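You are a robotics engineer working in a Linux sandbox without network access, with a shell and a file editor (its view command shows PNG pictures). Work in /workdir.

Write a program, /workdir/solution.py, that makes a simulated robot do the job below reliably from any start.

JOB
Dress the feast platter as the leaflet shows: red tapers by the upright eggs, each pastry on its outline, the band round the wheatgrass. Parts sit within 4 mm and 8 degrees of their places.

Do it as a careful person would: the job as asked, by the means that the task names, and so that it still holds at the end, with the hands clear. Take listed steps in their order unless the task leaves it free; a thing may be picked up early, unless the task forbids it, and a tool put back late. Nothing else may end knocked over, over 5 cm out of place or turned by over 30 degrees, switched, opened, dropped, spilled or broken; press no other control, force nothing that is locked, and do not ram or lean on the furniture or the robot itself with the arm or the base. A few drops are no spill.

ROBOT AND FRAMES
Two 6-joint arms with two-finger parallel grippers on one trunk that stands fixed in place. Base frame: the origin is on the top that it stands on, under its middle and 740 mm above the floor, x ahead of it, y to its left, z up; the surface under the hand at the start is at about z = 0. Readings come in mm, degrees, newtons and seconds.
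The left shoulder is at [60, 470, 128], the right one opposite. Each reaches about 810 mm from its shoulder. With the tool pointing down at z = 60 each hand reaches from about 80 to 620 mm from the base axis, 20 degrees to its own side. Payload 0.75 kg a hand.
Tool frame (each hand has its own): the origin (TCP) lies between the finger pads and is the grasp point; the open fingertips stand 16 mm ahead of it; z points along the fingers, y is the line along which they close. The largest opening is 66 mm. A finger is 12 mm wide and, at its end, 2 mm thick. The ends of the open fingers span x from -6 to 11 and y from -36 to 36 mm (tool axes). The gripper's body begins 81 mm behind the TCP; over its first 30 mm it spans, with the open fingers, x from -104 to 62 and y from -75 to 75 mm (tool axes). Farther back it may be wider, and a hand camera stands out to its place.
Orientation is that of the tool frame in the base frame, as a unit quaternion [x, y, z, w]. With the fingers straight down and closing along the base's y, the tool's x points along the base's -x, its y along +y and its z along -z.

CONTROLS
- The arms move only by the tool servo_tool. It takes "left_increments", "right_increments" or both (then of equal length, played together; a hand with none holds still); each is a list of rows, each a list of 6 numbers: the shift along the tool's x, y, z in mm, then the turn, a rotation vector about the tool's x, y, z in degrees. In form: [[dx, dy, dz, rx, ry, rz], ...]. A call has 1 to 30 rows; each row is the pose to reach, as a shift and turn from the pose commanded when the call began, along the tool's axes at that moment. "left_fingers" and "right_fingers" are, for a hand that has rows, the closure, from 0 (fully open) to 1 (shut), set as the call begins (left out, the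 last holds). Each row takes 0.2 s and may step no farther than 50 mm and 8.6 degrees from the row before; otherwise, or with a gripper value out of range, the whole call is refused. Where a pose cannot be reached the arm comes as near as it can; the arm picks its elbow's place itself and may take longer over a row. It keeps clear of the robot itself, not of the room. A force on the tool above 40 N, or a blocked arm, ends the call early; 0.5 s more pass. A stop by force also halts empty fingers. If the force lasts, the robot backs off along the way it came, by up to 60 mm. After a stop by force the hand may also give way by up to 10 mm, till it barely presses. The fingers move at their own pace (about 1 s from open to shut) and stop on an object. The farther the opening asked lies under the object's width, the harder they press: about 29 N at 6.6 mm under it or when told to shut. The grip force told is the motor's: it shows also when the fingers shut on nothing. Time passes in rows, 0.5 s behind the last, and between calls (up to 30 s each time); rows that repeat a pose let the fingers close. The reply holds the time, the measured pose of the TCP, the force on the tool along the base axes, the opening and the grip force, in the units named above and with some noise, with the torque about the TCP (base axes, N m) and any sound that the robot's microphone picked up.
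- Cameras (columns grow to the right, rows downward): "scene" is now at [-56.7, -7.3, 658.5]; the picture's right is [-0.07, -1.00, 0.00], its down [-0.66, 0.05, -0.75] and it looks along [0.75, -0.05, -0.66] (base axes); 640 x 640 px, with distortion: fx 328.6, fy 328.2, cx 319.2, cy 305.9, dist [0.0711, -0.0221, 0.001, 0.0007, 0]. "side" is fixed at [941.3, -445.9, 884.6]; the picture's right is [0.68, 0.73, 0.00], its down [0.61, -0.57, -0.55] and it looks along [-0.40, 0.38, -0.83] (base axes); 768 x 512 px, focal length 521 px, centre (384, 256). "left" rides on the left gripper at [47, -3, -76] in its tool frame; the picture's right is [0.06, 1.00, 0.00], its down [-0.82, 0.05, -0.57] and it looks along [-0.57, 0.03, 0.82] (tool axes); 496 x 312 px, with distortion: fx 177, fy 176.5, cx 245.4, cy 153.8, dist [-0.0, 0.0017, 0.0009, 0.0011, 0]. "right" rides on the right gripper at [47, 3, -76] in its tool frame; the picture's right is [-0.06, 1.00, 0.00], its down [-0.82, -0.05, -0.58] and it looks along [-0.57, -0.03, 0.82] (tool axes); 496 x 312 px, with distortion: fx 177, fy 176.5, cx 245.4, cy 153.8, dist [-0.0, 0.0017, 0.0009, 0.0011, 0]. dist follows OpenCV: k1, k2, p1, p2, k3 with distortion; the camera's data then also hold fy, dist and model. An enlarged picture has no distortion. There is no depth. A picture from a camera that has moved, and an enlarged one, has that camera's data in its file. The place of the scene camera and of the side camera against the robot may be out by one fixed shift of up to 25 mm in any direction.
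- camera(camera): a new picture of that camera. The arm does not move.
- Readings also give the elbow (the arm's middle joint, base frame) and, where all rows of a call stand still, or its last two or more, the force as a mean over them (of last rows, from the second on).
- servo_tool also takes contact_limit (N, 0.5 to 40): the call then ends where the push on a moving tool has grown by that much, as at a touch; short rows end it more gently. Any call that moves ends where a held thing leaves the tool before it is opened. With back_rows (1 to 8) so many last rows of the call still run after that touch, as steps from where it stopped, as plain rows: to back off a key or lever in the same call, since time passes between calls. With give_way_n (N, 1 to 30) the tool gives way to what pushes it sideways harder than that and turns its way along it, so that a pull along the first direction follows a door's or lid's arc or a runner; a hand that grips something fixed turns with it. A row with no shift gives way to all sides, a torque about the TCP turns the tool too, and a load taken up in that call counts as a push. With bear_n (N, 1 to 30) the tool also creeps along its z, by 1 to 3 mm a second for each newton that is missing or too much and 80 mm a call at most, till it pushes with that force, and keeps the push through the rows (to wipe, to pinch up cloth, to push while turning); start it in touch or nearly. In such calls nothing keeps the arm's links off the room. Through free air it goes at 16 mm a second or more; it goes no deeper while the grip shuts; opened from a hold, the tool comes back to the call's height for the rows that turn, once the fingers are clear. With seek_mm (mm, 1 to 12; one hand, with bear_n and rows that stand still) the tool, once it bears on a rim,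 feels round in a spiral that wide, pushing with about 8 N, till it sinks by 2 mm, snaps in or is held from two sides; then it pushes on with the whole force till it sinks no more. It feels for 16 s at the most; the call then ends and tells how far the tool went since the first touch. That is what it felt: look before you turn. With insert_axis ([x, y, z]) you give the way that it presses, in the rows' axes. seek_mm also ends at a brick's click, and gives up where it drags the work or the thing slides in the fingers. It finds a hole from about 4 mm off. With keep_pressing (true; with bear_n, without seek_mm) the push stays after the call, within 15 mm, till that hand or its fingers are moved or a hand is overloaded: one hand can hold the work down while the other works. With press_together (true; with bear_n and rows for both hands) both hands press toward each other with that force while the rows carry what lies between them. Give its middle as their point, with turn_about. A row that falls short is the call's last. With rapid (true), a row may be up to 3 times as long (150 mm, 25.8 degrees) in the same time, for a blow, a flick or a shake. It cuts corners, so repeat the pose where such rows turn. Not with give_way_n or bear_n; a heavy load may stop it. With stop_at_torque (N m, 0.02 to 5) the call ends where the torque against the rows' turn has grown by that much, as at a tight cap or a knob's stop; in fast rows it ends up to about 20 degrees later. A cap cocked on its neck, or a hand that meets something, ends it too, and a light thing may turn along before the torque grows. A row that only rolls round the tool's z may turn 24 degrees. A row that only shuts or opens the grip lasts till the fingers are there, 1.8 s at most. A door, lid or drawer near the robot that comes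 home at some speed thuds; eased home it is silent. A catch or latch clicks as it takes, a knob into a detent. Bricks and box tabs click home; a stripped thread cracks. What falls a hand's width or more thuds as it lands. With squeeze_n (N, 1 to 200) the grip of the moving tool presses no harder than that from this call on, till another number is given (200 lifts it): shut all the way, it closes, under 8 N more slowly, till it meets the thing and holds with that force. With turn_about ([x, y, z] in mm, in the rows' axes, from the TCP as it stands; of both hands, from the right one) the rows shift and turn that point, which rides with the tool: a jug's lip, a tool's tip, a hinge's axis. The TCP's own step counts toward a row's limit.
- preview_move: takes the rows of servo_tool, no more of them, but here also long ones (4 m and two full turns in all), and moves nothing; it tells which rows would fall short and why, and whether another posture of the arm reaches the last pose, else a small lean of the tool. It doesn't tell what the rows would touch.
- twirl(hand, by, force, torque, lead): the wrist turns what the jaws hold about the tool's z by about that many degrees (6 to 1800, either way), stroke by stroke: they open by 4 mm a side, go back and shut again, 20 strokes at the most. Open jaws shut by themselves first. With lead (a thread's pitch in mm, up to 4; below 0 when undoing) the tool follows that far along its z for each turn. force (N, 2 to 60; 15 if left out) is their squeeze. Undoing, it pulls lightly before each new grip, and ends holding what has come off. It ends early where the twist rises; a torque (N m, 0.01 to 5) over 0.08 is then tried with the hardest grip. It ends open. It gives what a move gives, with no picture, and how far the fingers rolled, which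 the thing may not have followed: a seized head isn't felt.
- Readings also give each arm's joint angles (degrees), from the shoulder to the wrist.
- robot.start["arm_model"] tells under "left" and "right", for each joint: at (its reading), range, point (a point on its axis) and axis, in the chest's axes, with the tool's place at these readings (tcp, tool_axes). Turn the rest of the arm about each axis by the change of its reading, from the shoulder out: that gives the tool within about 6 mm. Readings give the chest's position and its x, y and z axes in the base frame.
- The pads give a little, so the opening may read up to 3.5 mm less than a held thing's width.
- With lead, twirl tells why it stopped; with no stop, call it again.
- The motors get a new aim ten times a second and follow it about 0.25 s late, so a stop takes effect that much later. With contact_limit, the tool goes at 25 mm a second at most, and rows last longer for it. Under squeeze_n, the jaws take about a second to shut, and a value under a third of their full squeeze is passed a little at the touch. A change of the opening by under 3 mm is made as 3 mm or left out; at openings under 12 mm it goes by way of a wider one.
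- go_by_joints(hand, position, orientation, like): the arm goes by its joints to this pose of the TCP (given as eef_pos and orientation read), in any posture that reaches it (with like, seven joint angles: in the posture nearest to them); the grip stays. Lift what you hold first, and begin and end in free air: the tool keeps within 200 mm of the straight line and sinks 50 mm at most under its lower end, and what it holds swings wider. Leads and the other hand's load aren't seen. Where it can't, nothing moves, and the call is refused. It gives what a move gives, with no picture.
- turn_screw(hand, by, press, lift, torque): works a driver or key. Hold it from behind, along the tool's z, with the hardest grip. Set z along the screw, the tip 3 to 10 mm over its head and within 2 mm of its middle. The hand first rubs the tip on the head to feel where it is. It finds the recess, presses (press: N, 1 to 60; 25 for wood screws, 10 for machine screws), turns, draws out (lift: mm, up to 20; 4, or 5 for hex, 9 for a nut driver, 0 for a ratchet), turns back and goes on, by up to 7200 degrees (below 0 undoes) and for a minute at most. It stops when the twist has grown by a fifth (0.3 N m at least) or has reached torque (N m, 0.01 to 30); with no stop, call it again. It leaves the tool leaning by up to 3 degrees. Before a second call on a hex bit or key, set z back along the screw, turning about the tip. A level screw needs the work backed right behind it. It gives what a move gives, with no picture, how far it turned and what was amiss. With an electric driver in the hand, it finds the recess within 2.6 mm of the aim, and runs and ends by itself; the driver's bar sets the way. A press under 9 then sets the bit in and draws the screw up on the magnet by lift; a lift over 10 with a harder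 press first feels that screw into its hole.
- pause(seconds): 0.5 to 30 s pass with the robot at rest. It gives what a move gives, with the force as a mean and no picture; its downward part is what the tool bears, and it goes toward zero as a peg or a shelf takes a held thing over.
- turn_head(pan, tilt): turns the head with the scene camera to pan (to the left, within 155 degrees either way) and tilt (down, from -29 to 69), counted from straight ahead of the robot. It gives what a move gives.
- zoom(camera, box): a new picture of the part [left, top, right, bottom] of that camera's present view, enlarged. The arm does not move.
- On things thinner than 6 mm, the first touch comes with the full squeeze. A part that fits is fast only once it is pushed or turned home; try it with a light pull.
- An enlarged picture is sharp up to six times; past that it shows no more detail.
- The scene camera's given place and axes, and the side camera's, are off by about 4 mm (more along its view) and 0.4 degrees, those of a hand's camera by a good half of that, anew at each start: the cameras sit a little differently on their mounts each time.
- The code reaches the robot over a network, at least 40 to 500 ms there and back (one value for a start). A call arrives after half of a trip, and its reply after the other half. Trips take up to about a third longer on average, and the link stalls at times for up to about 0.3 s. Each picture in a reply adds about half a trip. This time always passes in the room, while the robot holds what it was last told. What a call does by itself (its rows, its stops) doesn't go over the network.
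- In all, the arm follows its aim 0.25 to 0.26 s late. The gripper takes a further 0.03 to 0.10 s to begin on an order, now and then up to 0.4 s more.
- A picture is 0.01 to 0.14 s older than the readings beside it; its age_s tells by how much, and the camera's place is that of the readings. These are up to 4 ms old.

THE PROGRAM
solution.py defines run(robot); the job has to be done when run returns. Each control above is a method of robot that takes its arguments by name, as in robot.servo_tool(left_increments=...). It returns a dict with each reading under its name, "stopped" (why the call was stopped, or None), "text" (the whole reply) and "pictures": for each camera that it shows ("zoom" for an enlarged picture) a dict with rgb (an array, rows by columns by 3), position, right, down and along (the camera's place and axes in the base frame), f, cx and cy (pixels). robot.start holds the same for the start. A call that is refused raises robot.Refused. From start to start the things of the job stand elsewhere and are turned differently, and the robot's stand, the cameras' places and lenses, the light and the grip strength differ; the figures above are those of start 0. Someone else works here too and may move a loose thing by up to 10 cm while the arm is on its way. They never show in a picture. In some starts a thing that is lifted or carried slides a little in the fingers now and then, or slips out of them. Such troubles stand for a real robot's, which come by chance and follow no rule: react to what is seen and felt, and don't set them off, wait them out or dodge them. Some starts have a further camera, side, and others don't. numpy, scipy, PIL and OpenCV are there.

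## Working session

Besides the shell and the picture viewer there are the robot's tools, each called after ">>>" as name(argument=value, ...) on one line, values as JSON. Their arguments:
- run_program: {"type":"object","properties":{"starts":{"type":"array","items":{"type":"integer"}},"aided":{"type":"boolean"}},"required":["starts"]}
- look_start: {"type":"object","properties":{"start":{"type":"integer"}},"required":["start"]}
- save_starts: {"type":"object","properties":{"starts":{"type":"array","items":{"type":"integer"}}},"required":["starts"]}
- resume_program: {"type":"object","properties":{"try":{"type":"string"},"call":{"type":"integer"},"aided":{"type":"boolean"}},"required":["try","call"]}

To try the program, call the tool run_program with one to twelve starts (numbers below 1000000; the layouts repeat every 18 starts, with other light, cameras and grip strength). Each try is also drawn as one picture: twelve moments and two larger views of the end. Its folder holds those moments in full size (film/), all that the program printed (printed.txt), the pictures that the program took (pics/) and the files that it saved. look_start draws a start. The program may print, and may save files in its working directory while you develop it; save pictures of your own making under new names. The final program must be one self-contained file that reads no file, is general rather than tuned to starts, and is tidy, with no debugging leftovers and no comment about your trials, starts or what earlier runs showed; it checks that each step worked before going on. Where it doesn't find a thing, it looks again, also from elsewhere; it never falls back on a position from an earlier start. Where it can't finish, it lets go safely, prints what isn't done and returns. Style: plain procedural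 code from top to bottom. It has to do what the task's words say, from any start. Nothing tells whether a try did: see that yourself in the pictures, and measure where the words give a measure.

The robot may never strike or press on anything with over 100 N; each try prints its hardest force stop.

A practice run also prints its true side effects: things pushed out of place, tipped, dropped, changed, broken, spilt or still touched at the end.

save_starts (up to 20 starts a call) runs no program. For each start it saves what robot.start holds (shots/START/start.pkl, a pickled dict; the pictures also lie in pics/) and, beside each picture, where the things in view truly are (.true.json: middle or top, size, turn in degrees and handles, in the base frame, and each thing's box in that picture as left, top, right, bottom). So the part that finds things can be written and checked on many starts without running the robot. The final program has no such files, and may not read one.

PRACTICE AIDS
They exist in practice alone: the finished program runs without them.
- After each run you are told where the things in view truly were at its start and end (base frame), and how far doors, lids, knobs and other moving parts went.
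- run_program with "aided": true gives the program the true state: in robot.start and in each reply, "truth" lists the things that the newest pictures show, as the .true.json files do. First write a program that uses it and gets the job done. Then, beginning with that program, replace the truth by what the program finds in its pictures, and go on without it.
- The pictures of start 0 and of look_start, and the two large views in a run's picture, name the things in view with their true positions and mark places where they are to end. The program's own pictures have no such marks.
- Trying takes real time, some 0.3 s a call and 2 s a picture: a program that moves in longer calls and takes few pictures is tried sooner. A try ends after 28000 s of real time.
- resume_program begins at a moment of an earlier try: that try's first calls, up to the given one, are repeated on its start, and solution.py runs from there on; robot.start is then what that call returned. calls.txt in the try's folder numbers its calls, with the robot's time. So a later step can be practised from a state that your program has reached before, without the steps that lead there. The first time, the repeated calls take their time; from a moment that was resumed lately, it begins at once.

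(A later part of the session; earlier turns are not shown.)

```bash
cd /workdir && cat src/p3c_world.py
```

```text
# ---------------------------------------------------------------- keeping track of the table

STRIPS = (-570, -430, -290, -150, -10, 110, 230, 360, 480)
FLAT = np.cos(np.radians(5))
# For a thing in a fitting: how high it sits, the height on it at which it is held, and its play there.
SEATS = {("egg", "cup"): (3.3, 25, 4), ("egg", "ring"): (2, 25, 0.6), ("band", "pot"): (36, 0, 2.5),
         ("pot", "collar"): (0, 3, 0.5), ("red taper", "socket"): (0, 7, 0.4), ("yellow taper", "socket"): (0, 7, 0.4)}
LIKENESS = {"pot": 0.27, "red taper": 0.5, "yellow taper": 0.47, "band": 0.36, "egg": 0.5, "pakhlava": 0.45,
            "shekerbura": 0.42, "platter": 0.4, **dict.fromkeys(FALLEN, 0.57), "upturned shekerbura": 0.62}


def ground(points, margin=0.0):
    """Height of the table, board or platter under the points."""
    height = np.where(norm(points[..., :2] - WORLD["platter"][:2, 3], axis=-1) < 163 + margin, FLOOR, 0.0)
    for board in WORLD["boards"]:
        inside = np.all(np.abs((points - board[:3, 3]) @ board[:3, :2]) < BOARD_HALF + margin, -1)
        height = np.where(inside, BOARD_TOP, height)
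    return height


def on_platter(pose, platter=None):
    return norm(pose[:2, 3] - (WORLD["platter"] if platter is None else platter)[:2, 3]) < 160


def scenery(*but):
    """All that stands on the table, but for the given things and those in a hand."""
    platter = WORLD["platter"]
    fittings = ([dict(kind="platter", pose=platter), dict(kind="collar", pose=platter)]
                + [dict(kind="ring", pose=platter @ turn("z", a) @ shift(122)) for a in (60, 180, 300)]
                + [dict(kind="socket", pose=platter @ turn("z", a) @ shift(65)) for a in range(0, 360, 60)])
    but += tuple(ARM[hand]["held"] for hand in HANDS)
    return [thing for thing in WORLD["fixed"] + fittings + WORLD["things"] if not any(thing is one for one in but)]


def obstacles(*but):
    return np.vstack([placed_balls(thing["kind"], thing["pose"]) for thing in scenery(*but)])


def seat(kind, pose):
    """Where the thing sits in a fitting: its point that is held there, where that belongs, and the play."""
    for other in scenery() if kind == "egg" or pose[2, 2] > 0.9 else ():
        if (kind, other["kind"]) in SEATS:
            height, held_at, play = SEATS[kind, other["kind"]]
            place = apply(other["pose"], [0, 0, height + held_at])
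            if norm((apply(pose, [0, 0, held_at]) - place)[:2]) < (8 if kind == "pot" else 13):
                return [0, 0, held_at], place, play
    return None


def sunk_in(kind, pose, others):
    """How deep a thing at this pose would lie in each of the balls."""
    mine = placed_balls(kind, pose)
    return np.max(mine[:, 3:] + others[:, 3] - norm(mine[:, None, :3] - others[:, :3], axis=-1), 0)


def downhill(kind, pose):
    """The way that a pastry slopes off a board's edge or off another thing, or nothing where it lies flat."""
    if kind not in PASTRIES:
        return None
    ring, place = circle(38, 0, 36), pose[:3, 3]
    heights = ground(ring + place)
    if np.ptp(heights) > 5:
        return heading(-heights @ ring)
    props = near(obstacles(*[thing for thing in WORLD["things"] if norm(thing["pose"][:3, 3] - place) < 20]),
                 place[None], 40)
    props = props[sunk_in(kind, shift(*place[:2], heights.max()) @ turn("z", heading(pose[:3, 0])), props) > 4]
    return heading(place - props[:, :3].mean(0)) if len(props) else None


def resting(kind, pose):
    if downhill(kind, pose) is not None:
        level = min(ground(pose[:3, 3] + circle(38, 0, 36)), key=lambda height: abs(height - pose[2, 3]))
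        return shift(*pose[:2, 3], level) @ turn("z", heading(pose[:3, 0])) if pose[2, 2] > FLAT else pose
    fitting = seat(kind, pose)
    return shift(z=fitting[1][2] - apply(pose, fitting[0])[2] if fitting else -height_over_ground(kind, pose)) @ pose


def slid(view, kind, pose, rise):
    """The pose that lies so much higher and looks the same from this camera."""
    ray = middle_of(kind, pose) - view["pose"][:3, 3]
    return frame(ray * rise / min(ray[2], -1)) @ pose


def set_down(view, kind, pose):
    for _ in range(2):
        pose = slid(view, kind, pose, resting(kind, pose)[2, 3] - pose[2, 3])
    return resting(kind, pose)


def flat_sight(view, kind, guesses, span, others=(), parts=None):
    return sight(view, kind, guesses, span, lambda pose: belief(kind, pose, [9, 9, 0.01, 0.01, 0.01, 4]), others, parts)


def find_furniture(robot):
    """Find the leaflet's stand and both boards, and with them the holders, cups, tea things and the table's edge."""
    found = []
    for kind, x, y, yaws in (("leaflet", 290, 0, range(-30, 31, 2)), ("board", 490, 290, range(-10, 11)),
                             ("board", 490, -350, range(-10, 11))):
        for span in (110, 220):
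            view = look(robot, "scene", around((x - 100 * (kind == "leaflet"), y), 150 + span))
            seen = flat_sight(view, kind, [shift(x, y) @ turn("z", yaw) for yaw in yaws], span, found[:1])
            if seen["agreement"] > 0.25:
                break
        else:
            raise Trouble(f"the {kind} was not found")
        found.append(seen)
    leaflet, left, right = (seen["pose"] for seen in found)
    WORLD["boards"] = [left, right]
    WORLD.setdefault("edge", min(left[0, 3], right[0, 3]) + 230)
    WORLD["fixed"] = ([dict(kind="leaflet", pose=leaflet), WORLD.setdefault("tea", dict(kind="tea things", pose=left))]
                      + [dict(kind="cup", pose=right @ shift(100, y, BOARD_TOP)) for y in (-78, 0, 78)]
                      + [dict(kind="holder", pose=right @ shift(x, y - 1, BOARD_TOP))
                         for x in (-114, -61) for y in (-75, 0, 75)])


def leanings(view, kind, pose):
    """The pose, or for a pastry by a board's edge or on another thing the ways that it may lie there."""
    way, found = downhill(kind, pose), []
    if way is None:
        return [pose]
    level = frame(pose[:3, 3]) @ turn("z", heading(pose[:3, 0]))
    heights, skew = ground(pose[:3, 3] + circle(38, 0, 36)), wrap(way - heading(WORLD["boards"][0][:3, 0]), 90)
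    if np.ptp(heights) > 5:
        slopes = itertools.product((way - skew, way)[:1 + (abs(skew) > 12)], (9, 18, 27), [0])
        slopes = [(0, 0, BOARD_TOP), (0, 0, 0), *slopes]
    else:
        lowest = float(ground(pose[:3, 3] + apply(turn("z", way), [20, 0, 0])))
        slopes = [(0, 0, lowest), *itertools.product((way - 25, way + 25), (14, 27, 40), [lowest])]
    for way, tilt, lowest in slopes:
        lean = spun(kind, level, [tilt], turn("z", way)[:3, :3], "y")[0]
        lean = slid(view, kind, lean, lowest - apply(lean, KINDS[kind]["body"])[:, 2].min())
        if (ground(lean[:3, 3], 3 if lowest > FLOOR else -5) > FLOOR) == (lowest > FLOOR):
            found.append(lean)
    return found or [pose]


def resting_belief(kind, pose):
    """What is expected of a thing that rests somewhere about this pose."""
    if downhill(kind, pose) is not None:
        return belief(kind, pose, [8, 8, 0.4, 1.5, 1.5, 15] if pose[2, 2] > FLAT else [8, 8, 1.5, 4, 4, 15])
    if seat(kind, pose):
        (point, place, play), rough = seat(kind, pose), belief(kind, pose, [8, 8, 8, 4, 4, 15])
        return lambda trial: np.r_[rough(trial), (apply(trial, point) - place) / [play, play, 0.7]]
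    tilt = 1.0 if pose[2, 2] > 0.999 and not on_platter(pose) else 4.0
    return belief(kind, pose, [8, 8, 8, tilt, tilt, 15], resting=True)


def resting_sight(view, kind, guesses, span, others):
    return sight(view, kind, [set_down(view, kind, guess) for guess in guesses], span,
                 lambda pose: resting_belief(kind, set_down(view, kind, pose)), others)


def convincing(seen, share=1.0, visible=0.25):
    return seen["agreement"] > share * LIKENESS[seen["kind"]] and seen["visible"] > visible and seen["colouring"] > 0.5


def spun(kind, pose, angles, axes=np.eye(3), axis="z"):
    """The pose turned about its middle by each of the angles."""
    pivot = frame(middle_of(kind, pose), axes)
    return [pivot @ turn(axis, angle) @ inv(pivot) @ pose for angle in angles]


def attitudes(kind, fallen):
    """The ways a thing may rest."""
    if kind in PASTRIES:
        return [turn("z", yaw) for yaw in range(0, 180 if kind == "pakhlava" else 360, 15)]
    lying = [turn("z", yaw) @ turn("y", {"egg": 101, "pot": 97}.get(kind, 90))
             for yaw in range(0, 360, 10 if "taper" in kind else 20)]
    return [np.eye(4)] + lying * (fallen or kind == "egg")


def askew(pose, tilt):
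    """The ways that an egg may lie in a cup or ring at this tilt."""
    upright = frame(middle_of("egg", pose) - KINDS["egg"]["middle"])
    return [spun("egg", upright, [tilt], turn("z", yaw)[:3, :3], "y")[0] for yaw in range(0, 360, 30)]


def missing(kind):
    return KINDS[sort_of(kind)]["count"] - sum(sort_of(thing["kind"]) == sort_of(kind) for thing in WORLD["things"])


def overlaps(kind, pose, allowed):
    """Whether a thing at this pose would lie inside one that is known."""
    return any(sunk_in(kind, pose, placed_balls(other["kind"], other["pose"])).max() > allowed
               for other in WORLD["things"]
               if norm(other["pose"][:3, 3] - pose[:3, 3]) < 130 and {kind, other["kind"]} != {"pot", "band"})


def framed(view, kind, pose):
    return not hidden(view, apply(pose, KINDS[kind]["body"]), []).any()


def admit(seen):
    """Add a sighting to the things known, unless it is weak, lies where nothing can or has proved false before."""
    kind, pose = seen["kind"], seen["pose"]
    false = any(kind == its and norm(middle_of(kind, pose) - place) < 9 for its, place in WORLD["mirages"])
    share = 1.1 if kind == "shekerbura" else 1.0 if on_platter(pose) else 0.82
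    weak = not convincing(seen, share + 0.3 * ramp(seen["visible"], 0.6, 0.25))
    beyond = middle_of(kind, pose)[0] > WORLD["edge"] + 15 or abs(pose[1, 3]) > 620
    if not missing(kind) or weak or false or beyond or overlaps(kind, pose, 5.5):
        return False
    WORLD["things"].append(seen)
    return True


def rough_poses(view, kind, centres, fallen):
    """Where near the centres the picture roughly resembles a thing of this kind; best first."""
    tint = KINDS[kind]["parts"][0]["tint"]
    level = [shift(z=7 - apply(pose, KINDS[kind]["body"])[:, 2].min()) @ pose for pose in attitudes(kind, fallen)]
    poses = [frame([*centre, 0] - middle_of(kind, pose) * [1, 1, 0]) @ pose for centre in centres for pose in level]
    rough = candidates(view, [piece for piece in KINDS[kind]["parts"] if piece["normals"] is None], poses, 65, 1.5,
                       [thing for thing in WORLD["things"] if KINDS[thing["kind"]]["parts"][0]["tint"] is tint])
    return [pose for pose in rough[:400] if framed(view, kind, pose)]


def merit(seen):
    """Ranks rival sightings of one thing."""
    return seen["agreement"] - LIKENESS[seen["kind"]] + 0.12 * seen["pose"][2, 2] + 0.2 * (seen["colouring"] > 0.5)


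def search(view, kind, centres, fallen):
    """Add the things of this kind that show near the centres and are not known yet."""
    forms = [kind] + [form for form in FALLEN if fallen and WORLD["doubt"] >= 1 and sort_of(form) == kind]
    for form in forms:
        rough, failures = rough_poses(view, form, centres, fallen) if missing(kind) else [], 0
        while rough and missing(kind) and failures < (4 if form == kind else 2):
            alike = [norm(middle_of(form, pose) - middle_of(form, rough[0])) < 14 for pose in rough]
            here, rough = list(itertools.compress(rough, alike)), [pose for pose, same in zip(rough, alike) if not same]
            if overlaps(form, here[0], 8 if len(forms) == 1 else 16):
                continue
            if kind in PASTRIES:
                tries = [(its, spun(its, lean, range(0, 180 if its == "pakhlava" else 360, 6), lean[:3, :3]), 13)
                         for its in forms for lean in leanings(view, its, here[0])]
            else:
                tries = [(kind, spun(kind, pose, (0, -7, 7)), 5) for upright in (True, False)
                         for pose in [pose for pose in here if (pose[2, 2] > 0.7) == upright][:2]]
            sightings = [resting_sight(view, *trial, scenery()) for trial in tries]
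            failures += not admit(max(sightings, key=merit))


def forget(thing):
    WORLD["things"] = [other for other in WORLD["things"] if other is not thing]


def distrust(thing):
    """Forget the thing, and do not take what shows there for it again."""
    forget(thing)
    WORLD["mirages"].append((thing["kind"], middle_of(thing["kind"], thing["pose"])))
    raise Trouble(f"the {thing['kind']} is not as it seemed")


def recheck(view):
    """Confirm, follow or forget each known thing that the picture should show.

    What was once seen to sit in its fitting on the platter stays there as long as its colours show.
    """
    for thing in [thing for thing in scenery() if sort_of(thing["kind"]) in LOOSE]:
        kind, pose, others = thing["kind"], thing["pose"], scenery(thing)
        bodies = blockers(view, kind, pose, others)
        edges = framed(view, kind, pose) and all_edges(view, pose, KINDS[kind]["parts"], 1.2, bodies)
        if not edges or edges["clear"].mean() < 0.3:
            continue
        borne, thing["view"] = agreement(edges, pose), view
        shows = on_platter(pose) and colouring(view, kind, pose, others) > 0.5
        if borne < 1.3 * LIKENESS[kind] and not (shows and thing.get("seated")):
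            seen = resting_sight(view, kind, spun(kind, pose, (0, -6, 6)), 8, others)
            if convincing(seen, 0.9) and seen["agreement"] > borne + 0.12:
                thing.update(seen)
            elif borne < 0.55 * LIKENESS[kind] and edges["clear"].mean() > 0.45 and not (shows and in_place(thing)):
                forget(thing)
        thing["seated"] = kind not in PASTRIES and in_place(thing)


def move_platter(pose):
    for thing in scenery():
        if sort_of(thing["kind"]) in LOOSE and on_platter(thing["pose"]):
            thing["pose"] = pose @ inv(WORLD["platter"]) @ thing["pose"]
    WORLD["platter"] = pose


def find_platter(robot, wide=True):
    """Follow the platter, with what lies on it; returns the picture, or nothing where it is not found nearby."""
    for span, yaws in ((10, (0, -3, 3)), (140, range(-56, 57, 4)))[:1 + wide]:
        for _ in range(2):
            before = WORLD["platter"]
            view = look(robot, "scene", around(before[:3, 3], 165 + span, 0, 60))
            others = [thing for thing in scenery() if thing["kind"] != "platter"]
            seen = flat_sight(view, "platter", spun("platter", before, yaws), span, others)
            if seen["agreement"] < LIKENESS["platter"] * (0.6 if span > 10 else 1):
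                break
            move_platter(shift(*seen["pose"][:2, 3], FLOOR) @ turn("z", heading(seen["pose"][:3, 0])))
            if span == 10:
                return view
            span, yaws = 10, (0, -3, 3)
    if wide:
        raise Trouble("the platter was not found")
    return None


def survey(robot, everywhere=False):
    """Check the platter and the side of the table that is worked from next; look all over for whatever is missing."""
    views, boards = {}, WORLD["edge"] - 222

    def strip(x, y):
        if (x, y) not in views:
            views[x, y] = look(robot, "scene", box([x - 200, x + 200], [y - 105, y + 105], [0, 100]))
            recheck(views[x, y])
        return views[x, y]

    view = find_platter(robot)
    recheck(view)
    for kind, slot in open_slots(filter(missing, LOOSE)):
        seen = resting_sight(view, kind, [WORLD["platter"] @ slot], 0, scenery())
        if not admit(seen) and kind == "egg" and seen["colouring"] > 0.9 and seen["visible"] > 0.2:
            admit(dict(seen, agreement=1, visible=1, pose=askew(WORLD["platter"] @ slot, 12)[0]))
    for thing in WORLD["things"]:
        if not on_platter(thing["pose"]) and (everywhere or sort_of(thing["kind"]) in next_step()):
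            x = boards + (35 if thing["pose"][0, 3] > boards - 135 else -130)
            strip(x, min(STRIPS, key=lambda y: abs(y - thing["pose"][1, 3]) - 60 * ((x, y) in views)))
    for (x, fallen), kind in itertools.product(((35, False), (-130, False), (35, True), (-130, True)), LOOSE):
        home = 300 if KINDS[kind]["hand"] == "left" else -350
        for y in sorted(STRIPS, key=lambda y: abs(y - home)):
            if missing(kind) and abs(y - home) < 500 and (everywhere or kind in next_step() or x > 0 and not fallen):
                search(strip(boards + x, y), kind, box(boards + x + np.array([-150, -40, 70, 170]), [y - 40, y + 40],
                                                       [0])[:, :2], fallen)


def look_around(robot, kind):
    """Search from above with the hands' cameras for what the scene camera does not show."""
    home = 300 if KINDS[kind]["hand"] == "left" else -350
    for y, x in itertools.product(sorted(range(-460, 430, 220), key=lambda y: abs(y - home))[:4], (120, -100)):
        hand, spot = HANDS[y < 0], np.array([WORLD["home"][0, 3] + x, y, 0])
        outward = unit((spot - SHOULDER[hand]) * [1, 1, 0])
        above = within_reach(hand, pointing_down(spot - 130 * outward + [0, 0, 210], heading(outward)))
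        if missing(kind) and travel(robot, hand, above, must=False):
            search(look(robot, hand, around(spot, 150)), kind, box(*(spot[:2, None] + [-55, 55]), [0])[:, :2], True)
            travel(robot, hand, PARK[hand])


def inspect(robot, hand, thing):
    """Refine a resting thing's pose with the hand's camera; trouble where it is not there."""
    kind, pose, others = thing["kind"], thing["pose"], scenery(thing)
    view = look(robot, hand, around(middle_of(kind, pose), KINDS[kind]["radius"] + 8, 0, 2 * middle_of(kind, pose)[2]))
    families = [spun(kind, lean, (0, -6, 6)) for way in spun(kind, pose, (0, 180)[:1 + (kind in PASTRIES[1:])])
                for lean in leanings(thing["view"], kind, way)]
    if kind == "egg":
        ways = [set_down(thing["view"], kind, frame(middle_of(kind, pose) - middle_of(kind, way)) @ way)
                for way in attitudes(kind, True)]
        families += [ways[:1], ways[1:]]
        families += [askew(pose, tilt) for tilt in range(25, 180, 25) if seat(kind, pose) and pose[2, 2] < FLAT]
    best = (-np.inf, None, None)
    for guesses in families:
        close = resting_sight(view, kind, guesses, 9, others)
        far = resting_sight(thing["view"], kind, [close["pose"]], 9, others)
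        apart = norm(middle_of(kind, close["pose"]) - middle_of(kind, far["pose"]))
        score = close["agreement"] + far["agreement"] - apart / 12
        if convincing(close, 0.85) and apart < 7 and score > best[0]:
            best = (score, close, far)
    if best[1] is None:
        distrust(thing)
    thing["pose"] = merged(kind, [seen for seen in best[1:] if convincing(seen, 0.85)],
                           resting_belief(kind, resting(kind, best[1]["pose"])), hand)


def merged(kind, sightings, surprise, trusted):
    """One pose from the sightings of a hand's camera and of the scene camera, true to the trusted one."""
    slack = [0.25 if seen["view"]["camera"] == trusted else 0.8 for seen in sightings]
    pose = sightings[0]["pose"]
    for reach in (12, 4, 2):
        pose = adjust(kind, pose, [seen["edges"] for seen in sightings], surprise, reach, slack)
    return pose


FIRM, SLACK = [1, 0.7, 1, 1, 1.2, 1.5], [3, 1, 3, 2, 6, 3]


def sight_held(view, kind, poses, span, doubt, grip):
    return sight(view, kind, poses, span, lambda rough: belief(kind, rough, doubt, grip[:3, :3]), scenery())


def support(sightings):
    """The share of all visible outline that the pictures bear out."""
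    return np.average([seen["agreement"] for seen in sightings], weights=[seen["visible"] + 0.01 for seen in sightings])


def has_slid(robot, hand, measure):
    """Look whether the held thing has moved in the fingers and, if asked, measure how it sits there."""
    thing, grip = ARM[hand]["held"], tool(hand)
    kind, pose, pivot = thing["kind"], grip @ thing["in_hand"], grip @ frame(PAD)
    span = middle_of(kind, pose) + (KINDS[kind]["radius"] + 6) * box(*[(-0.8, 0.8)] * 3)
    views = [look(robot, camera, span) for camera in (("scene",) if kind == "pot" else (hand, "scene")[:1 + measure])]
    sightings, slid = [sight_held(view, kind, [pose], 0, FIRM, grip) for view in views], False
    if support(sightings) < 1.3 * LIKENESS[kind] and sightings[0]["visible"] > 0.3:
        guesses = [pivot @ turn("y", angle) @ inv(pivot) @ pose for angle in sorted(range(-42, 43, 6), key=abs)]
        guesses += spun(kind, pose, range(-48, 49, 6), pose[:3, :3]) if kind in PASTRIES else []
        first = max((sight_held(views[0], kind, guesses[:count], reach, SLACK, grip) for count, reach in ((3, 5), (99, 16))),
                    key=lambda seen: seen["agreement"] * min(seen["visible"], sightings[0]["visible"]))
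        again = [first] + [sight_held(view, kind, [first["pose"]], 5, SLACK, grip) for view in views[1:]]
        if convincing(first, 0.85) and support(again) > support(sightings) + (0.12 if measure else 0.28):
            sightings, slid = again, True
    sightings = [seen for seen in sightings if convincing(seen, 0.7, 0.15)]
    if sightings and (measure or slid):
        pose = merged(kind, sightings, belief(kind, pose, SLACK if slid else FIRM, grip[:3, :3]), "scene")
    thing["pose"], thing["in_hand"] = pose, inv(grip) @ pose
    return slid
```

```bash
cd /workdir && cat src/p4_move.py src/p5_calib.py; cat dev/hook_far.py; cat dev/hook_log.py
```

```text
# ---------------------------------------------------------------- keeping clear

def faces(corners):
    return np.unique(ConvexHull(corners).equations.round(3), axis=0)


PAD = np.array([3.0, 0, 12])
FINGER = np.vstack([box(xs, ys, [z]) for z, xs, ys in (
    (16, (-2, 9), (0, 2.5)), (-20, (-15, 17), (3.3, 18.5)), (-50, (-27, 29), (6, 27.5)), (-81, (-24, 24), (6, 29)))])
BODY = [box((-38, 32), (-75, 75), (-104, -80)), box((-114, -38), (-23, 23), (-141, -91)),
        box((32, 62), (-14, 14), (-94, -71)), box((-42, 26), (-30, 30), (-225, -104))]
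FINGER_FACES, BODY_FACES = faces(FINGER), [faces(part) for part in BODY]
FOREARM_FACES = faces(box((-42, 42), (-42, 42), (-35, 335)))
FINGER_EDGES = np.vstack([FINGER[:4] + (FINGER[4:8] - FINGER[:4]) * t for t in np.linspace(0, 1, 7)] + [FINGER[8:]])


def depth(points, planes):
    """Distance from a convex body, below nought inside it."""
    return np.max(points @ planes[:, :3].T + planes[:, 3], -1)


def gripper_bodies(pose, gap):
    return ([FINGER_FACES @ inv(pose @ np.diag([1, side, 1, 1]) @ shift(y=gap / 2)) for side in (1, -1)]
            + [planes @ inv(pose) for planes in BODY_FACES])


def arm_bodies(camera):
    """Faces of the parts of the arms that may be in this camera's way."""
    if camera != "scene":
        return gripper_bodies(tool(camera), ARM[camera]["gap"])[:2]
    bodies = []
    for hand in HANDS:
        elbow = ARM[hand]["base"] @ links(hand, ARM[hand]["q"] + ARM[hand]["offsets"])[2]
        bodies += gripper_bodies(tool(hand), ARM[hand]["gap"]) + [FOREARM_FACES @ inv(elbow)]
    return bodies


def near(balls, points, reach):
    low, high = points.min(0) - reach, points.max(0) + reach
    return balls[np.all((balls[:, :3] + balls[:, 3:] > low) & (balls[:, :3] - balls[:, 3:] < high), 1)]


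def hand_room(pose, opening, balls):
    """Least distance from the gripper to the balls, and its least height above the ground."""
    local = (balls[:, :3] - pose[:3, 3]) @ pose[:3, :3]
    close = (np.abs(local[:, 1]) < 100 + balls[:, 3]) & (np.abs(local[:, 0] + 25) < 115 + balls[:, 3])
    local, radius = local[close], balls[close, 3]
    low = local[:, 2] > -105 - radius
    folded = np.c_[local[low, 0], np.abs(local[low, 1]) - opening / 2, local[low, 2]]
    room = np.min(depth(folded, FINGER_FACES) - radius[low], initial=25)
    high = local[:, 2] < -45 + radius
    for planes in BODY_FACES:
        room = np.min(depth(local[high], planes) - radius[high] - 2, initial=room)
    edge = FINGER_EDGES + [0, opening / 2, 0]
    points = apply(pose, np.vstack([edge, edge * [1, -1, 1], *BODY]))
    return room, np.min(points[:, 2] - ground(points, 3))


def arm_room(hand, q, balls):
    """Least distance from the upper arm, elbow and forearm to the balls."""
    parts = [ARM[hand]["base"] @ part for part in links(hand, q + ARM[hand]["offsets"])]
    spine = np.vstack([apply(parts[1], [[0, 0, z] for z in (180, 240, 300)]),
                       apply(parts[2], [[0, 0, z] for z in range(0, 301, 30)])])
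    balls = near(balls, spine, 70)
    return np.min(norm(spine[:, None] - balls[:, :3], axis=-1) - balls[:, 3] - 45, initial=25)


def load_room(pose, load, balls):
    """Least distance from a carried thing, given as balls in the tool frame, to the balls and the ground."""
    centres = apply(pose, load[:, :3])
    balls = near(balls, centres, 25 + load[:, 3].max())
    gaps = norm(centres[:, None] - balls[:, :3], axis=-1) - balls[:, 3] - load[:, 3:]
    return min(np.min(gaps, initial=25), np.min(centres[:, 2] - load[:, 3] - ground(centres, 8)))


def room_at(hand, q, opening, balls, load=None):
    pose = tool_at(hand, q)
    room = min(*hand_room(pose, opening, balls), arm_room(hand, q, balls) + 6)
    return room if load is None else min(room, load_room(pose, load, balls))


def within_reach(hand, pose):
    """The pose, drawn towards the shoulder as far as needed to keep the elbow bent."""
    for _ in range(60):
        q = joints_for(hand, pose)
        if min(q[2], q[2] + ARM[hand]["offsets"][2]) > JOINT_LOW[2] - 2:
            break
        wrist = pose[:3, 3] - HAND_LENGTH * pose[:3, 2] - SHOULDER[hand]
        pose = frame(-2 * unit(wrist * [1, 1, 0])) @ pose
    return pose


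def lifted(hand, pose, height):
    return within_reach(hand, shift(z=max(0.0, height - pose[2, 3])) @ pose)


def swing(hand, start, end, height, pace, bow):
    """Postures of an eased move by the joints, the tool kept at or above the height and bowed to one side."""
    a, b = joints_for(hand, start), joints_for(hand, end)
    steps = tool_at(hand, a + (b - a) * np.linspace(0, 1, 9)[:, None])
    steps = np.array([to_row(inv(p) @ q) for p, q in zip(steps, steps[1:])])
    count = 1 + int(11 * max(norm(steps[:, :3], axis=1).max() / pace, norm(steps[:, 3:], axis=1).max() / 7.5)
                    + 2 * abs(bow) / pace)
    shares, aside = np.arange(1, count + 1) / count, bow * unit(np.cross([0, 0, 1], end[:3, 3] - start[:3, 3]))
    path = []
    for share in shares - 0.06 * np.sin(2 * np.pi * shares):
        plain = a + (b - a) * share
        bowed = frame(aside * np.sin(np.pi * share ** 1.5)) @ tool_at(hand, plain)
        raised = joints_for(hand, lifted(hand, bowed, height))
        path.append(allowed(raised if np.abs(raised - plain).max() < 40 else plain))
    return path


def route(hand, goal, opening, balls, load):
    """Up, across and down to the goal, no higher than needed; nothing where no way is clear.

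    A load goes round things rather than over them.
    """
    start, pace = tool(hand), 40 if load is None else 30
    ends = min(room_at(hand, q, opening, balls, load) for q in (ARM[hand]["q"], joints_for(hand, goal)))
    ways = itertools.product(np.arange(min(start[2, 3], goal[2, 3]), 330, 12 if load is None else 8), (12, 7),
                             [0] if load is None else (0, -35, 35, -70, 70, -105, 105))
    for height, needed, bow in sorted(ways, key=lambda way: way[0] - (12 if load is None else 4) * way[1] + abs(way[2]) / 6):
        above, over = lifted(hand, start, height), lifted(hand, goal, height)
        rise = line(hand, start, above, 20) if height > start[2, 3] + 1 else []
        across = swing(hand, above, over, height, pace, bow)
        sink = line(hand, over, goal, 15) if height > goal[2, 3] + 1 else []
        corners = [ARM[hand]["q"], *rise][-1:] + across
        finer = [(a + b) / 2 for a, b in zip(corners, across)] + across
        if (np.abs(np.diff(corners, axis=0)).max() < (16 if bow else 90)
                and all(room_at(hand, q, opening, balls, load) > needed for q in finer)
                and all(room_at(hand, q, opening, balls, load) > min(ends - 2, 4) for q in rise + sink)):
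            return rise + rise[-1:] + across + across[-1:] * bool(sink) + sink
    return None


def travel(robot, hand, goal, opening=None, must=True):
    """Take the hand, with what it holds, to the goal by a clear way."""
    arm = ARM[hand]
    options = {} if opening is None else {hand + "_fingers": closure(opening)}
    for _ in range(3):
        held = arm["held"]
        load = None if held is None else placed_balls(held["kind"], held["in_hand"])
        path = route(hand, goal, max(arm["gap"], opening or 0), obstacles(), load)
        if path is None:
            break
        stopped = drive(robot, {hand: path}, **options)
        if not stopped:
            return True
        if held is not None and ("held thing" in stopped or not holding(hand)):
            raise Trouble(f"the {held['kind']} slipped out")
        anchor(robot, hand)
    if must:
        raise Trouble(f"the {hand} hand found no clear way")
    return False


# ---------------------------------------------------------------- calibrating the arms

PARK = {hand: pointing_down([260, -520 * SIDE[hand], 260]) for hand in HANDS}
VIEWPOINTS = np.array([[-14, 28, 48, -29, 95, -64], [-7, -4, 110, 9, 34, -118], [-8, 22, 84, -39, 30, -70],
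                       [-18, 39, 51, 38, 101, -30], [-35, 2, 114, 60, 53, -11], [-6, 22, 72, 10, 98, 16],
                       [-2, 22, 85, 46, 33, 74], [-13, 49, 36, 48, 80, 134], [-43, 11, 89, 41, 72, 156]], float)
ARM_DOUBT = np.r_[[3] * 6, 15, 15, 3, 0.6, 0.6, 0.6, 1.5, 1.5, 5, 0.25, 0.25, 0.25]


def take_stock(robot):
    for store in (ARM, LENS, WORLD):
        store.clear()
    for camera in ("scene",) + HANDS:
        LENS[camera] = dict(robot.start["pictures"][camera], gain=np.ones(3, np.float32))
    WORLD.update(scene=given_pose(LENS["scene"]), platter=shift(510, 0, FLOOR), things=[], boards=[], fixed=[],
                 mirages=[], abandoned=[], doubt=0, step=(), finished=False)
    for hand in HANDS:
        ARM[hand] = dict(sent=reading_pose(robot.start, hand), held=None, lag=np.c_[np.zeros(6), -SAG, FRICTION],
                         lag_spread=np.tile(np.diag([0.1, 0.2, 0.1]) ** 2, (6, 1, 1)),
                         given_mount=inv(reading_pose(robot.start, hand)) @ given_pose(LENS[hand]))
        set_errors(hand, np.zeros(18))
    note(robot.start)


def set_errors(hand, errors):
    ARM[hand].update(offsets=errors[:6], mount=ARM[hand]["given_mount"] @ from_row(errors[12:]),
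                     base=frame(SHOULDER[hand]) @ from_row(errors[6:12]) @ frame(-SHOULDER[hand]))


def fit_arm(hand, sightings):
    """Fit joint offsets, base and camera mount to the platter poses seen; returns each sighting's misfit."""
    errors, trust = np.zeros(18), np.ones(len(sightings))

    def misfit(change):
        set_errors(hand, errors + change)
        return np.concatenate([root @ to_row(inv(seen) @ inv(tool_at(hand, q) @ ARM[hand]["mount"]) @ WORLD["platter"])
                               for q, seen, root in sightings])

    for turn_of_fit in range(7):
        error, slope = jacobian(misfit, 18)
        sizes = norm(error.reshape(-1, 6), axis=1)
        if turn_of_fit > 2:
            trust = 1 / (1 + (sizes / 4) ** 2)
        weight = np.repeat(trust, 6)
        errors = errors - np.linalg.solve(slope.T @ (slope * weight[:, None]) + np.diag(ARM_DOUBT ** -2.0),
                                          slope.T @ (weight * error) + errors / ARM_DOUBT ** 2)
    set_errors(hand, errors)
    return sizes


def sight_platter(robot, hand, first):
    """The platter's pose in the hand camera, or nothing where too little of it shows."""
    platter = WORLD["platter"]
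    view = look(robot, hand, around(platter[:3, 3], 220 if first else 175))
    yaw = heading(platter[:3, 0])
    guesses = [platter, search_platter(view, platter[:3, 3], 75, yaw + np.arange(-12, 13, 2))]
    fits = [fit_marks(view, guess, [20, 20, 20, 5, 5, 5], (16, 12, 8, 6, 4, 3, 2)) for guess in guesses]
    seen, information, count = max(fits, key=lambda fit: fit[2])
    if count < 120:
        return []
    if first:
        balance(hand, view, seen)
    spread = 9 * inv(information) + np.diag([0.15] * 3 + [0.04] * 3) ** 2
    return [(view["q"], inv(view["pose"]) @ seen, np.linalg.cholesky(inv(spread)).T)]


def calibrate(robot, hand):
    """Look at the platter from many postures to learn where this hand truly is."""
    for _ in range(3):
        sightings, before = [], WORLD["platter"]
        facing = SIDE[hand] * heading(before[:3, 3] - SHOULDER[hand])
        for viewpoint in VIEWPOINTS:
            q = viewpoint + [min(facing, 52), 0, 0, 0, 0, 0] - ARM[hand]["offsets"]
            if travel(robot, hand, tool_at(hand, q), must=False):
                sightings += sight_platter(robot, hand, not sightings)
            if sightings:
                sizes = fit_arm(hand, sightings)
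        travel(robot, hand, PARK[hand])
        find_platter(robot)
        if sightings and np.sum(sizes < 4) >= 5 and norm(to_row(inv(before) @ WORLD["platter"])) < 1.5:
            return
    raise Trouble(f"the {hand} arm could not be calibrated")

_F=dict(n=0,ways=None)
_take_stock=take_stock
def take_stock(robot):
    _take_stock(robot); WORLD['abandoned']=list(STEPS[:5])
    k=int(abs(robot.start['pictures']['scene']['position'][0])*100+abs(robot.start['pictures']['side' if 'side' in robot.start['pictures'] else 'left']['rgb'].sum())%97)%4
    _F['ways']=[[(50,(-45,12))],[(-50,(-45,12))],[(50,(-45,12)),(30,(-45,12))],[(50,(0,0)),(-50,(8,0))]][k]; log('VARIANT',k)
_plan_twist=plan_twist
def plan_twist(hand,thing):
    global TWIST_WAYS
    keep=TWIST_WAYS
    if _F['n']==0: TWIST_WAYS=_F['ways']
    r=_plan_twist(hand,thing); TWIST_WAYS=keep
    return r or _plan_twist(hand,thing)
_wrap('twist',lambda *a:_F.update(n=_F['n']+1))
def advance(robot,kinds):
    moons=[t for t in WORLD['things'] if sort_of(t['kind'])=='shekerbura']
    log('ADVANCE',[(t['pose'][:3,3],round(heading(t['pose'][:3,0])),round(angle_between(t['pose'][:3,2],[0,0,1]))) for t in moons])
    far=[t for t in moons if t['pose'][1,3]<260 and t['pose'][0,3]>590]
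    if not far: raise Trouble('not found')
    t=far[0]; n=_F['n']; transfer(robot,'left',t,[])
    if _F['n']==n: log('PRINT DONE twists',n); WORLD['abandoned']=list(STEPS)

import pickle,time,functools,traceback
np.set_printoptions(precision=1,suppress=True,linewidth=200)
_S=dict(calls=0,pics=0,truth=None,off=np.zeros(3),force=0,t=0)
_NAME={'wheatgrass pot':'pot','red band':'band','feast egg':'egg','saffron pakhlava':'pakhlava','red taper':'red taper','yellow taper':'yellow taper','copper feast platter':'platter'}
_W={}; _T0=time.time(); _MOVES=[]
_LOG=open('log.txt','w')
def log(*a): print('%4d/%3d %4.0fs'%(_S['calls'],_S['pics'],_S['t']),*a,file=_LOG,flush=True)
class _Robot:
    def __init__(s,r): s.r=r; s.start=r.start; s.Refused=r.Refused
    def __getattr__(s,n):
        def f(**k):
            if n=='servo_tool' and _S.get('dump'): pass
            t0=time.time(); rep=getattr(s.r,n)(**k); _W[n]=_W.get(n,0)+time.time()-t0; _S['calls']+=1; _S['pics']+=n=='zoom'
            if rep.get('truth'): _S['truth']=rep['truth']
            if 'time' in rep: _S['t']=rep['time']; _S['rep']={a:b for a,b in rep.items() if a not in('pictures','truth')}
            if rep.get('stopped'): log('STOPPED',rep['stopped'])
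            _S['text']=rep.get('text','')
            if n=='servo_tool' and ('short' in _S['text'] or 'reach' in _S['text']): log('TEXT',_S['text'][:300])
            if 'heard' in rep.get('text','') or 'sound' in rep.get('text',''): log('SOUND',[l for l in rep['text'].split('\n') if 'heard' in l or 'sound' in l])
            return rep
        return f
def _true(thing):
    if not _S['truth']: return ''
    c=[t for t in _S['truth'] if _NAME.get(t['name'],t['name'])==thing['kind']]
    m=middle_of(thing['kind'],thing['pose'])
    if not c: return ''
    t=min(c,key=lambda t:norm(np.array(t['centre'])+_S['off']-m)); e=m-np.array(t['centre'])-_S['off']
    return ' err %s tilt %.0f/%s'%(e,angle_between(thing['pose'][:3,2],[0,0,1]),t.get('tilt')) if norm(e)<40 else ''
def _wrap(name,after=None,before=None):
    f=globals()[name]
    def g(*a,**k):
        pre=before(*a,**k) if before else None
        r=f(*a,**k)
        if after: after(r,pre,*a,**k)
        return r
    globals()[name]=g
def _lv(r,pre,robot):
    if robot.start.get('truth'): _S['off']=np.r_[WORLD['platter'][:2,3]-robot.start['truth'][0]['centre'][:2],0]
    log('platter',WORLD['platter'][:2,3],'off',_S['off'])
_wrap('level_world',_lv)
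_wrap('calibrate',lambda r,p,robot,h:log('calibrated',h,ARM[h]['offsets']))
def _lean(T): return angle_between(T[:3,2],[0,0,-1])
_wrap('plan_move',lambda r,p,h,t,g:log(' plan',t['kind'],t['pose'][:3,3],'None' if r is None else ('lean %.0f %.0f open %s %s final %d'%(_lean(r['take']),_lean(r['put']),r['opening'],r['release'],r['final']),np.array(r['cost']).T.round(1).tolist())))
_wrap('inspect',lambda r,p,robot,h,t:log(' inspect change',to_row(inv(p)@t['pose']),_true(t)),lambda robot,h,t:t['pose'])
def _fh(r,p,robot,h,m):
    t=ARM[h]['held']; d=t['in_hand']@inv(p)
    log('  held','SLID' if r else '',_S.pop('seen',''),'gap %.1f'%ARM[h]['gap'],'moved',middle_of(t['kind'],t['in_hand'])-middle_of(t['kind'],p),to_row(d)[3:],_true(t))
_wrap('has_slid',_fh,lambda robot,h,m:(_S.pop('seen',0),ARM[h]['held']['in_hand'])[1])
_wrap('sight_held',lambda x,p,*a:_S.update(seen=_S.get('seen','')+' %s%.2f/%.1f'%(x['view']['camera'][0],x['agreement'],x['visible'])))
_wrap('fingers',lambda r,p,robot,g,*a,**k:log('  fingers',{h:(round(float(g[h]),1),ARM[h]['gap'],_S['rep'][h+'_finger_force']) for h in g}))
_wrap('settle',lambda r,p,robot,h,*a,**k:log('  settle',r,'n',_S['calls']-p,'F',np.array(_S['rep'][h+'_contact_force'])),lambda *a,**k:_S['calls'])
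def _lo(r,p,robot,h,goal,height,exp):
    t=ARM[h]['held']; log('  lower',height,r,t['pose'][:3,3]-goal[:3,3]-[0,0,height],'%.1f deg'%misplacement(t['kind'],t['pose'],goal)[1])
_wrap('lower',_lo)
def _fp(r,p,robot,*a):
    d=to_row(inv(p)@WORLD['platter'])[[0,1,5]]
    if norm(d)>0.5: log('  platter moved',d)
_wrap('find_platter',_fp,lambda *a:WORLD['platter'])
def _st(r,p,robot,a,g):
    log(' stroke %.0f got %.1f centre'%(a,r),WORLD['platter'][:2,3]-p[:2,3],[(round(heading(apply(p@g[h],PAD)-p[:3,3])%360),round(_lean(g[h]))) for h in HANDS])
_wrap('stroke',_st,lambda *a:WORLD['platter'])
def _sv(r,p,robot,*a):
    out=[]
    for t in WORLD['things']:
        if on_platter(t['pose']) and t['kind'] in SLOTS:
            d,a=min(misplacement(t['kind'],t['pose'],WORLD['platter']@s) for s in SLOTS[t['kind']]); out.append('%s %.1f/%.0f'%(t['kind'][:3],d,a))
    log('survey missing',{k:missing(k) for k in LOOSE if missing(k)},'|',' '.join(out))
    _snap()
_wrap('survey',_sv)
def _snap():
    def bare(t): return {k:v for k,v in t.items() if k not in('view','edges')}
    pickle.dump(dict(ARM={h:dict(ARM[h],held=None) for h in HANDS},WORLD=dict(WORLD,things=[bare(t) for t in WORLD['things']]),LENS={k:dict(v,rgb=np.zeros(v['rgb'].shape[:2]+(0,))) for k,v in LENS.items()},off=_S['off']),open('state%04d.pkl'%_S['calls'],'wb'))
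_wrap('advance',None,lambda robot,k:log('ADVANCE',k,'doubt %.1f'%WORLD['doubt']))
_wrap('twist',None,lambda robot,h,t,m:log(' TWIST %.0f'%wrap(heading(m['path'][-1][:3,1])-heading(m['take'][:3,1])),(m['path'][-1]@inv(m['take'])@t['pose']-t['pose'])[:3,3],'G',(inv(t['pose'])@m['take'])[:3,1],apply(inv(t['pose'])@m['take'],PAD),t['kind'],t['pose'][:3,3],'yaw %.0f tilt %.0f'%(heading(t['pose'][:3,0]),angle_between(t['pose'][:3,2],[0,0,1])),'axis %.0f lean %.0f open %.0f'%(heading(m['take'][:3,1]),_lean(m['take']),m['opening'])))
_wrap('admit',lambda r,p,s:r and _S['calls']>150 and log(' admit',s['kind'],s['pose'][:3,3],'yaw %.0f tilt %.0f a %.2f'%(heading(s['pose'][:3,0]),angle_between(s['pose'][:3,2],[0,0,1]),s['agreement'])))
_wrap('look_around',None,lambda robot,k:log('LOOK AROUND',k))
def print(*a,_p=print,**k):
    _p(*a,**k)
    if not k: log('PRINT',*a)
def _pl(r,p,robot,poses,**k):
    for h in poses: _MOVES.append((_S['calls'],h,_S.get('in','')=='settle',len(poses[h]),*p[h],link_angles(h,ARM[h]['sent']),ARM[h]['q'],ARM[h]['lag'].copy(),ARM[h]['held'] is not None))
_wrap('play',_pl,lambda robot,poses,**k:{h:(link_angles(h,ARM[h]['sent']),ARM[h]['q']) for h in poses})
_wrap('settle',lambda *a,**k:_S.update({'in':''}),lambda *a,**k:_S.update({'in':'settle'}))
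_wrap('route',lambda r,p,h,g,o,b,load:load is not None and log('  route','None' if r is None else '%d rows top %.0f'%(len(r),max(tool_at(h,q)[2,3] for q in r))))
def _pack(v):
    v=dict(v); g=LENS[v['camera']]['gain']; v['gain']=g; v['png']=cv2.imencode('.png',np.uint8(np.clip(np.round(v.pop('image')/g),0,255)),[cv2.IMWRITE_PNG_COMPRESSION,1])[1]; return v
_VIEWS=[]
_wrap('look',lambda r,p,*a,**k:_VIEWS.append(r))
def _record(name):
    f=globals()[name]
    def g(robot,*a,**k):
        def bare(t): return {k:(_pack(v) if k=='view' else v) for k,v in t.items() if k!='edges' and (k!='view' or any(t is x for x in a))}
        idx=lambda t:None if t is None else [i for i,x in enumerate(WORLD['things']) if x is t][0]
        d=pickle.dumps(dict(ARM={h:dict(ARM[h],held=idx(ARM[h]['held'])) for h in HANDS},WORLD=dict(WORLD,things=[bare(t) for t in WORLD['things']]),args=[('thing',idx(x)) if isinstance(x,dict) else x for x in a],off=_S['off']))
        n=len(_VIEWS); c=_S['calls']
        try: return f(robot,*a,**k)
        finally:
            pickle.dump(dict(state=d,views=[_pack(v) for v in _VIEWS[n:]],truth=_S['truth'],name=name),open('rec%04d_%s.pkl'%(c,name),'wb'))
            if name!='find_platter': _VIEWS.clear()
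    globals()[name]=g
for _n in ('has_slid','inspect','survey','find_platter'): _record(_n)
_run=run
def run(robot):
    try: _run(_Robot(robot))
    except Exception: log(traceback.format_exc()); raise
    finally: log('END wall %.0f'%(time.time()-_T0),{k:round(v) for k,v in _W.items()}); pickle.dump(_MOVES,open('moves.pkl','wb')); pickle.dump(_S['truth'],open('truth.pkl','wb'))
```

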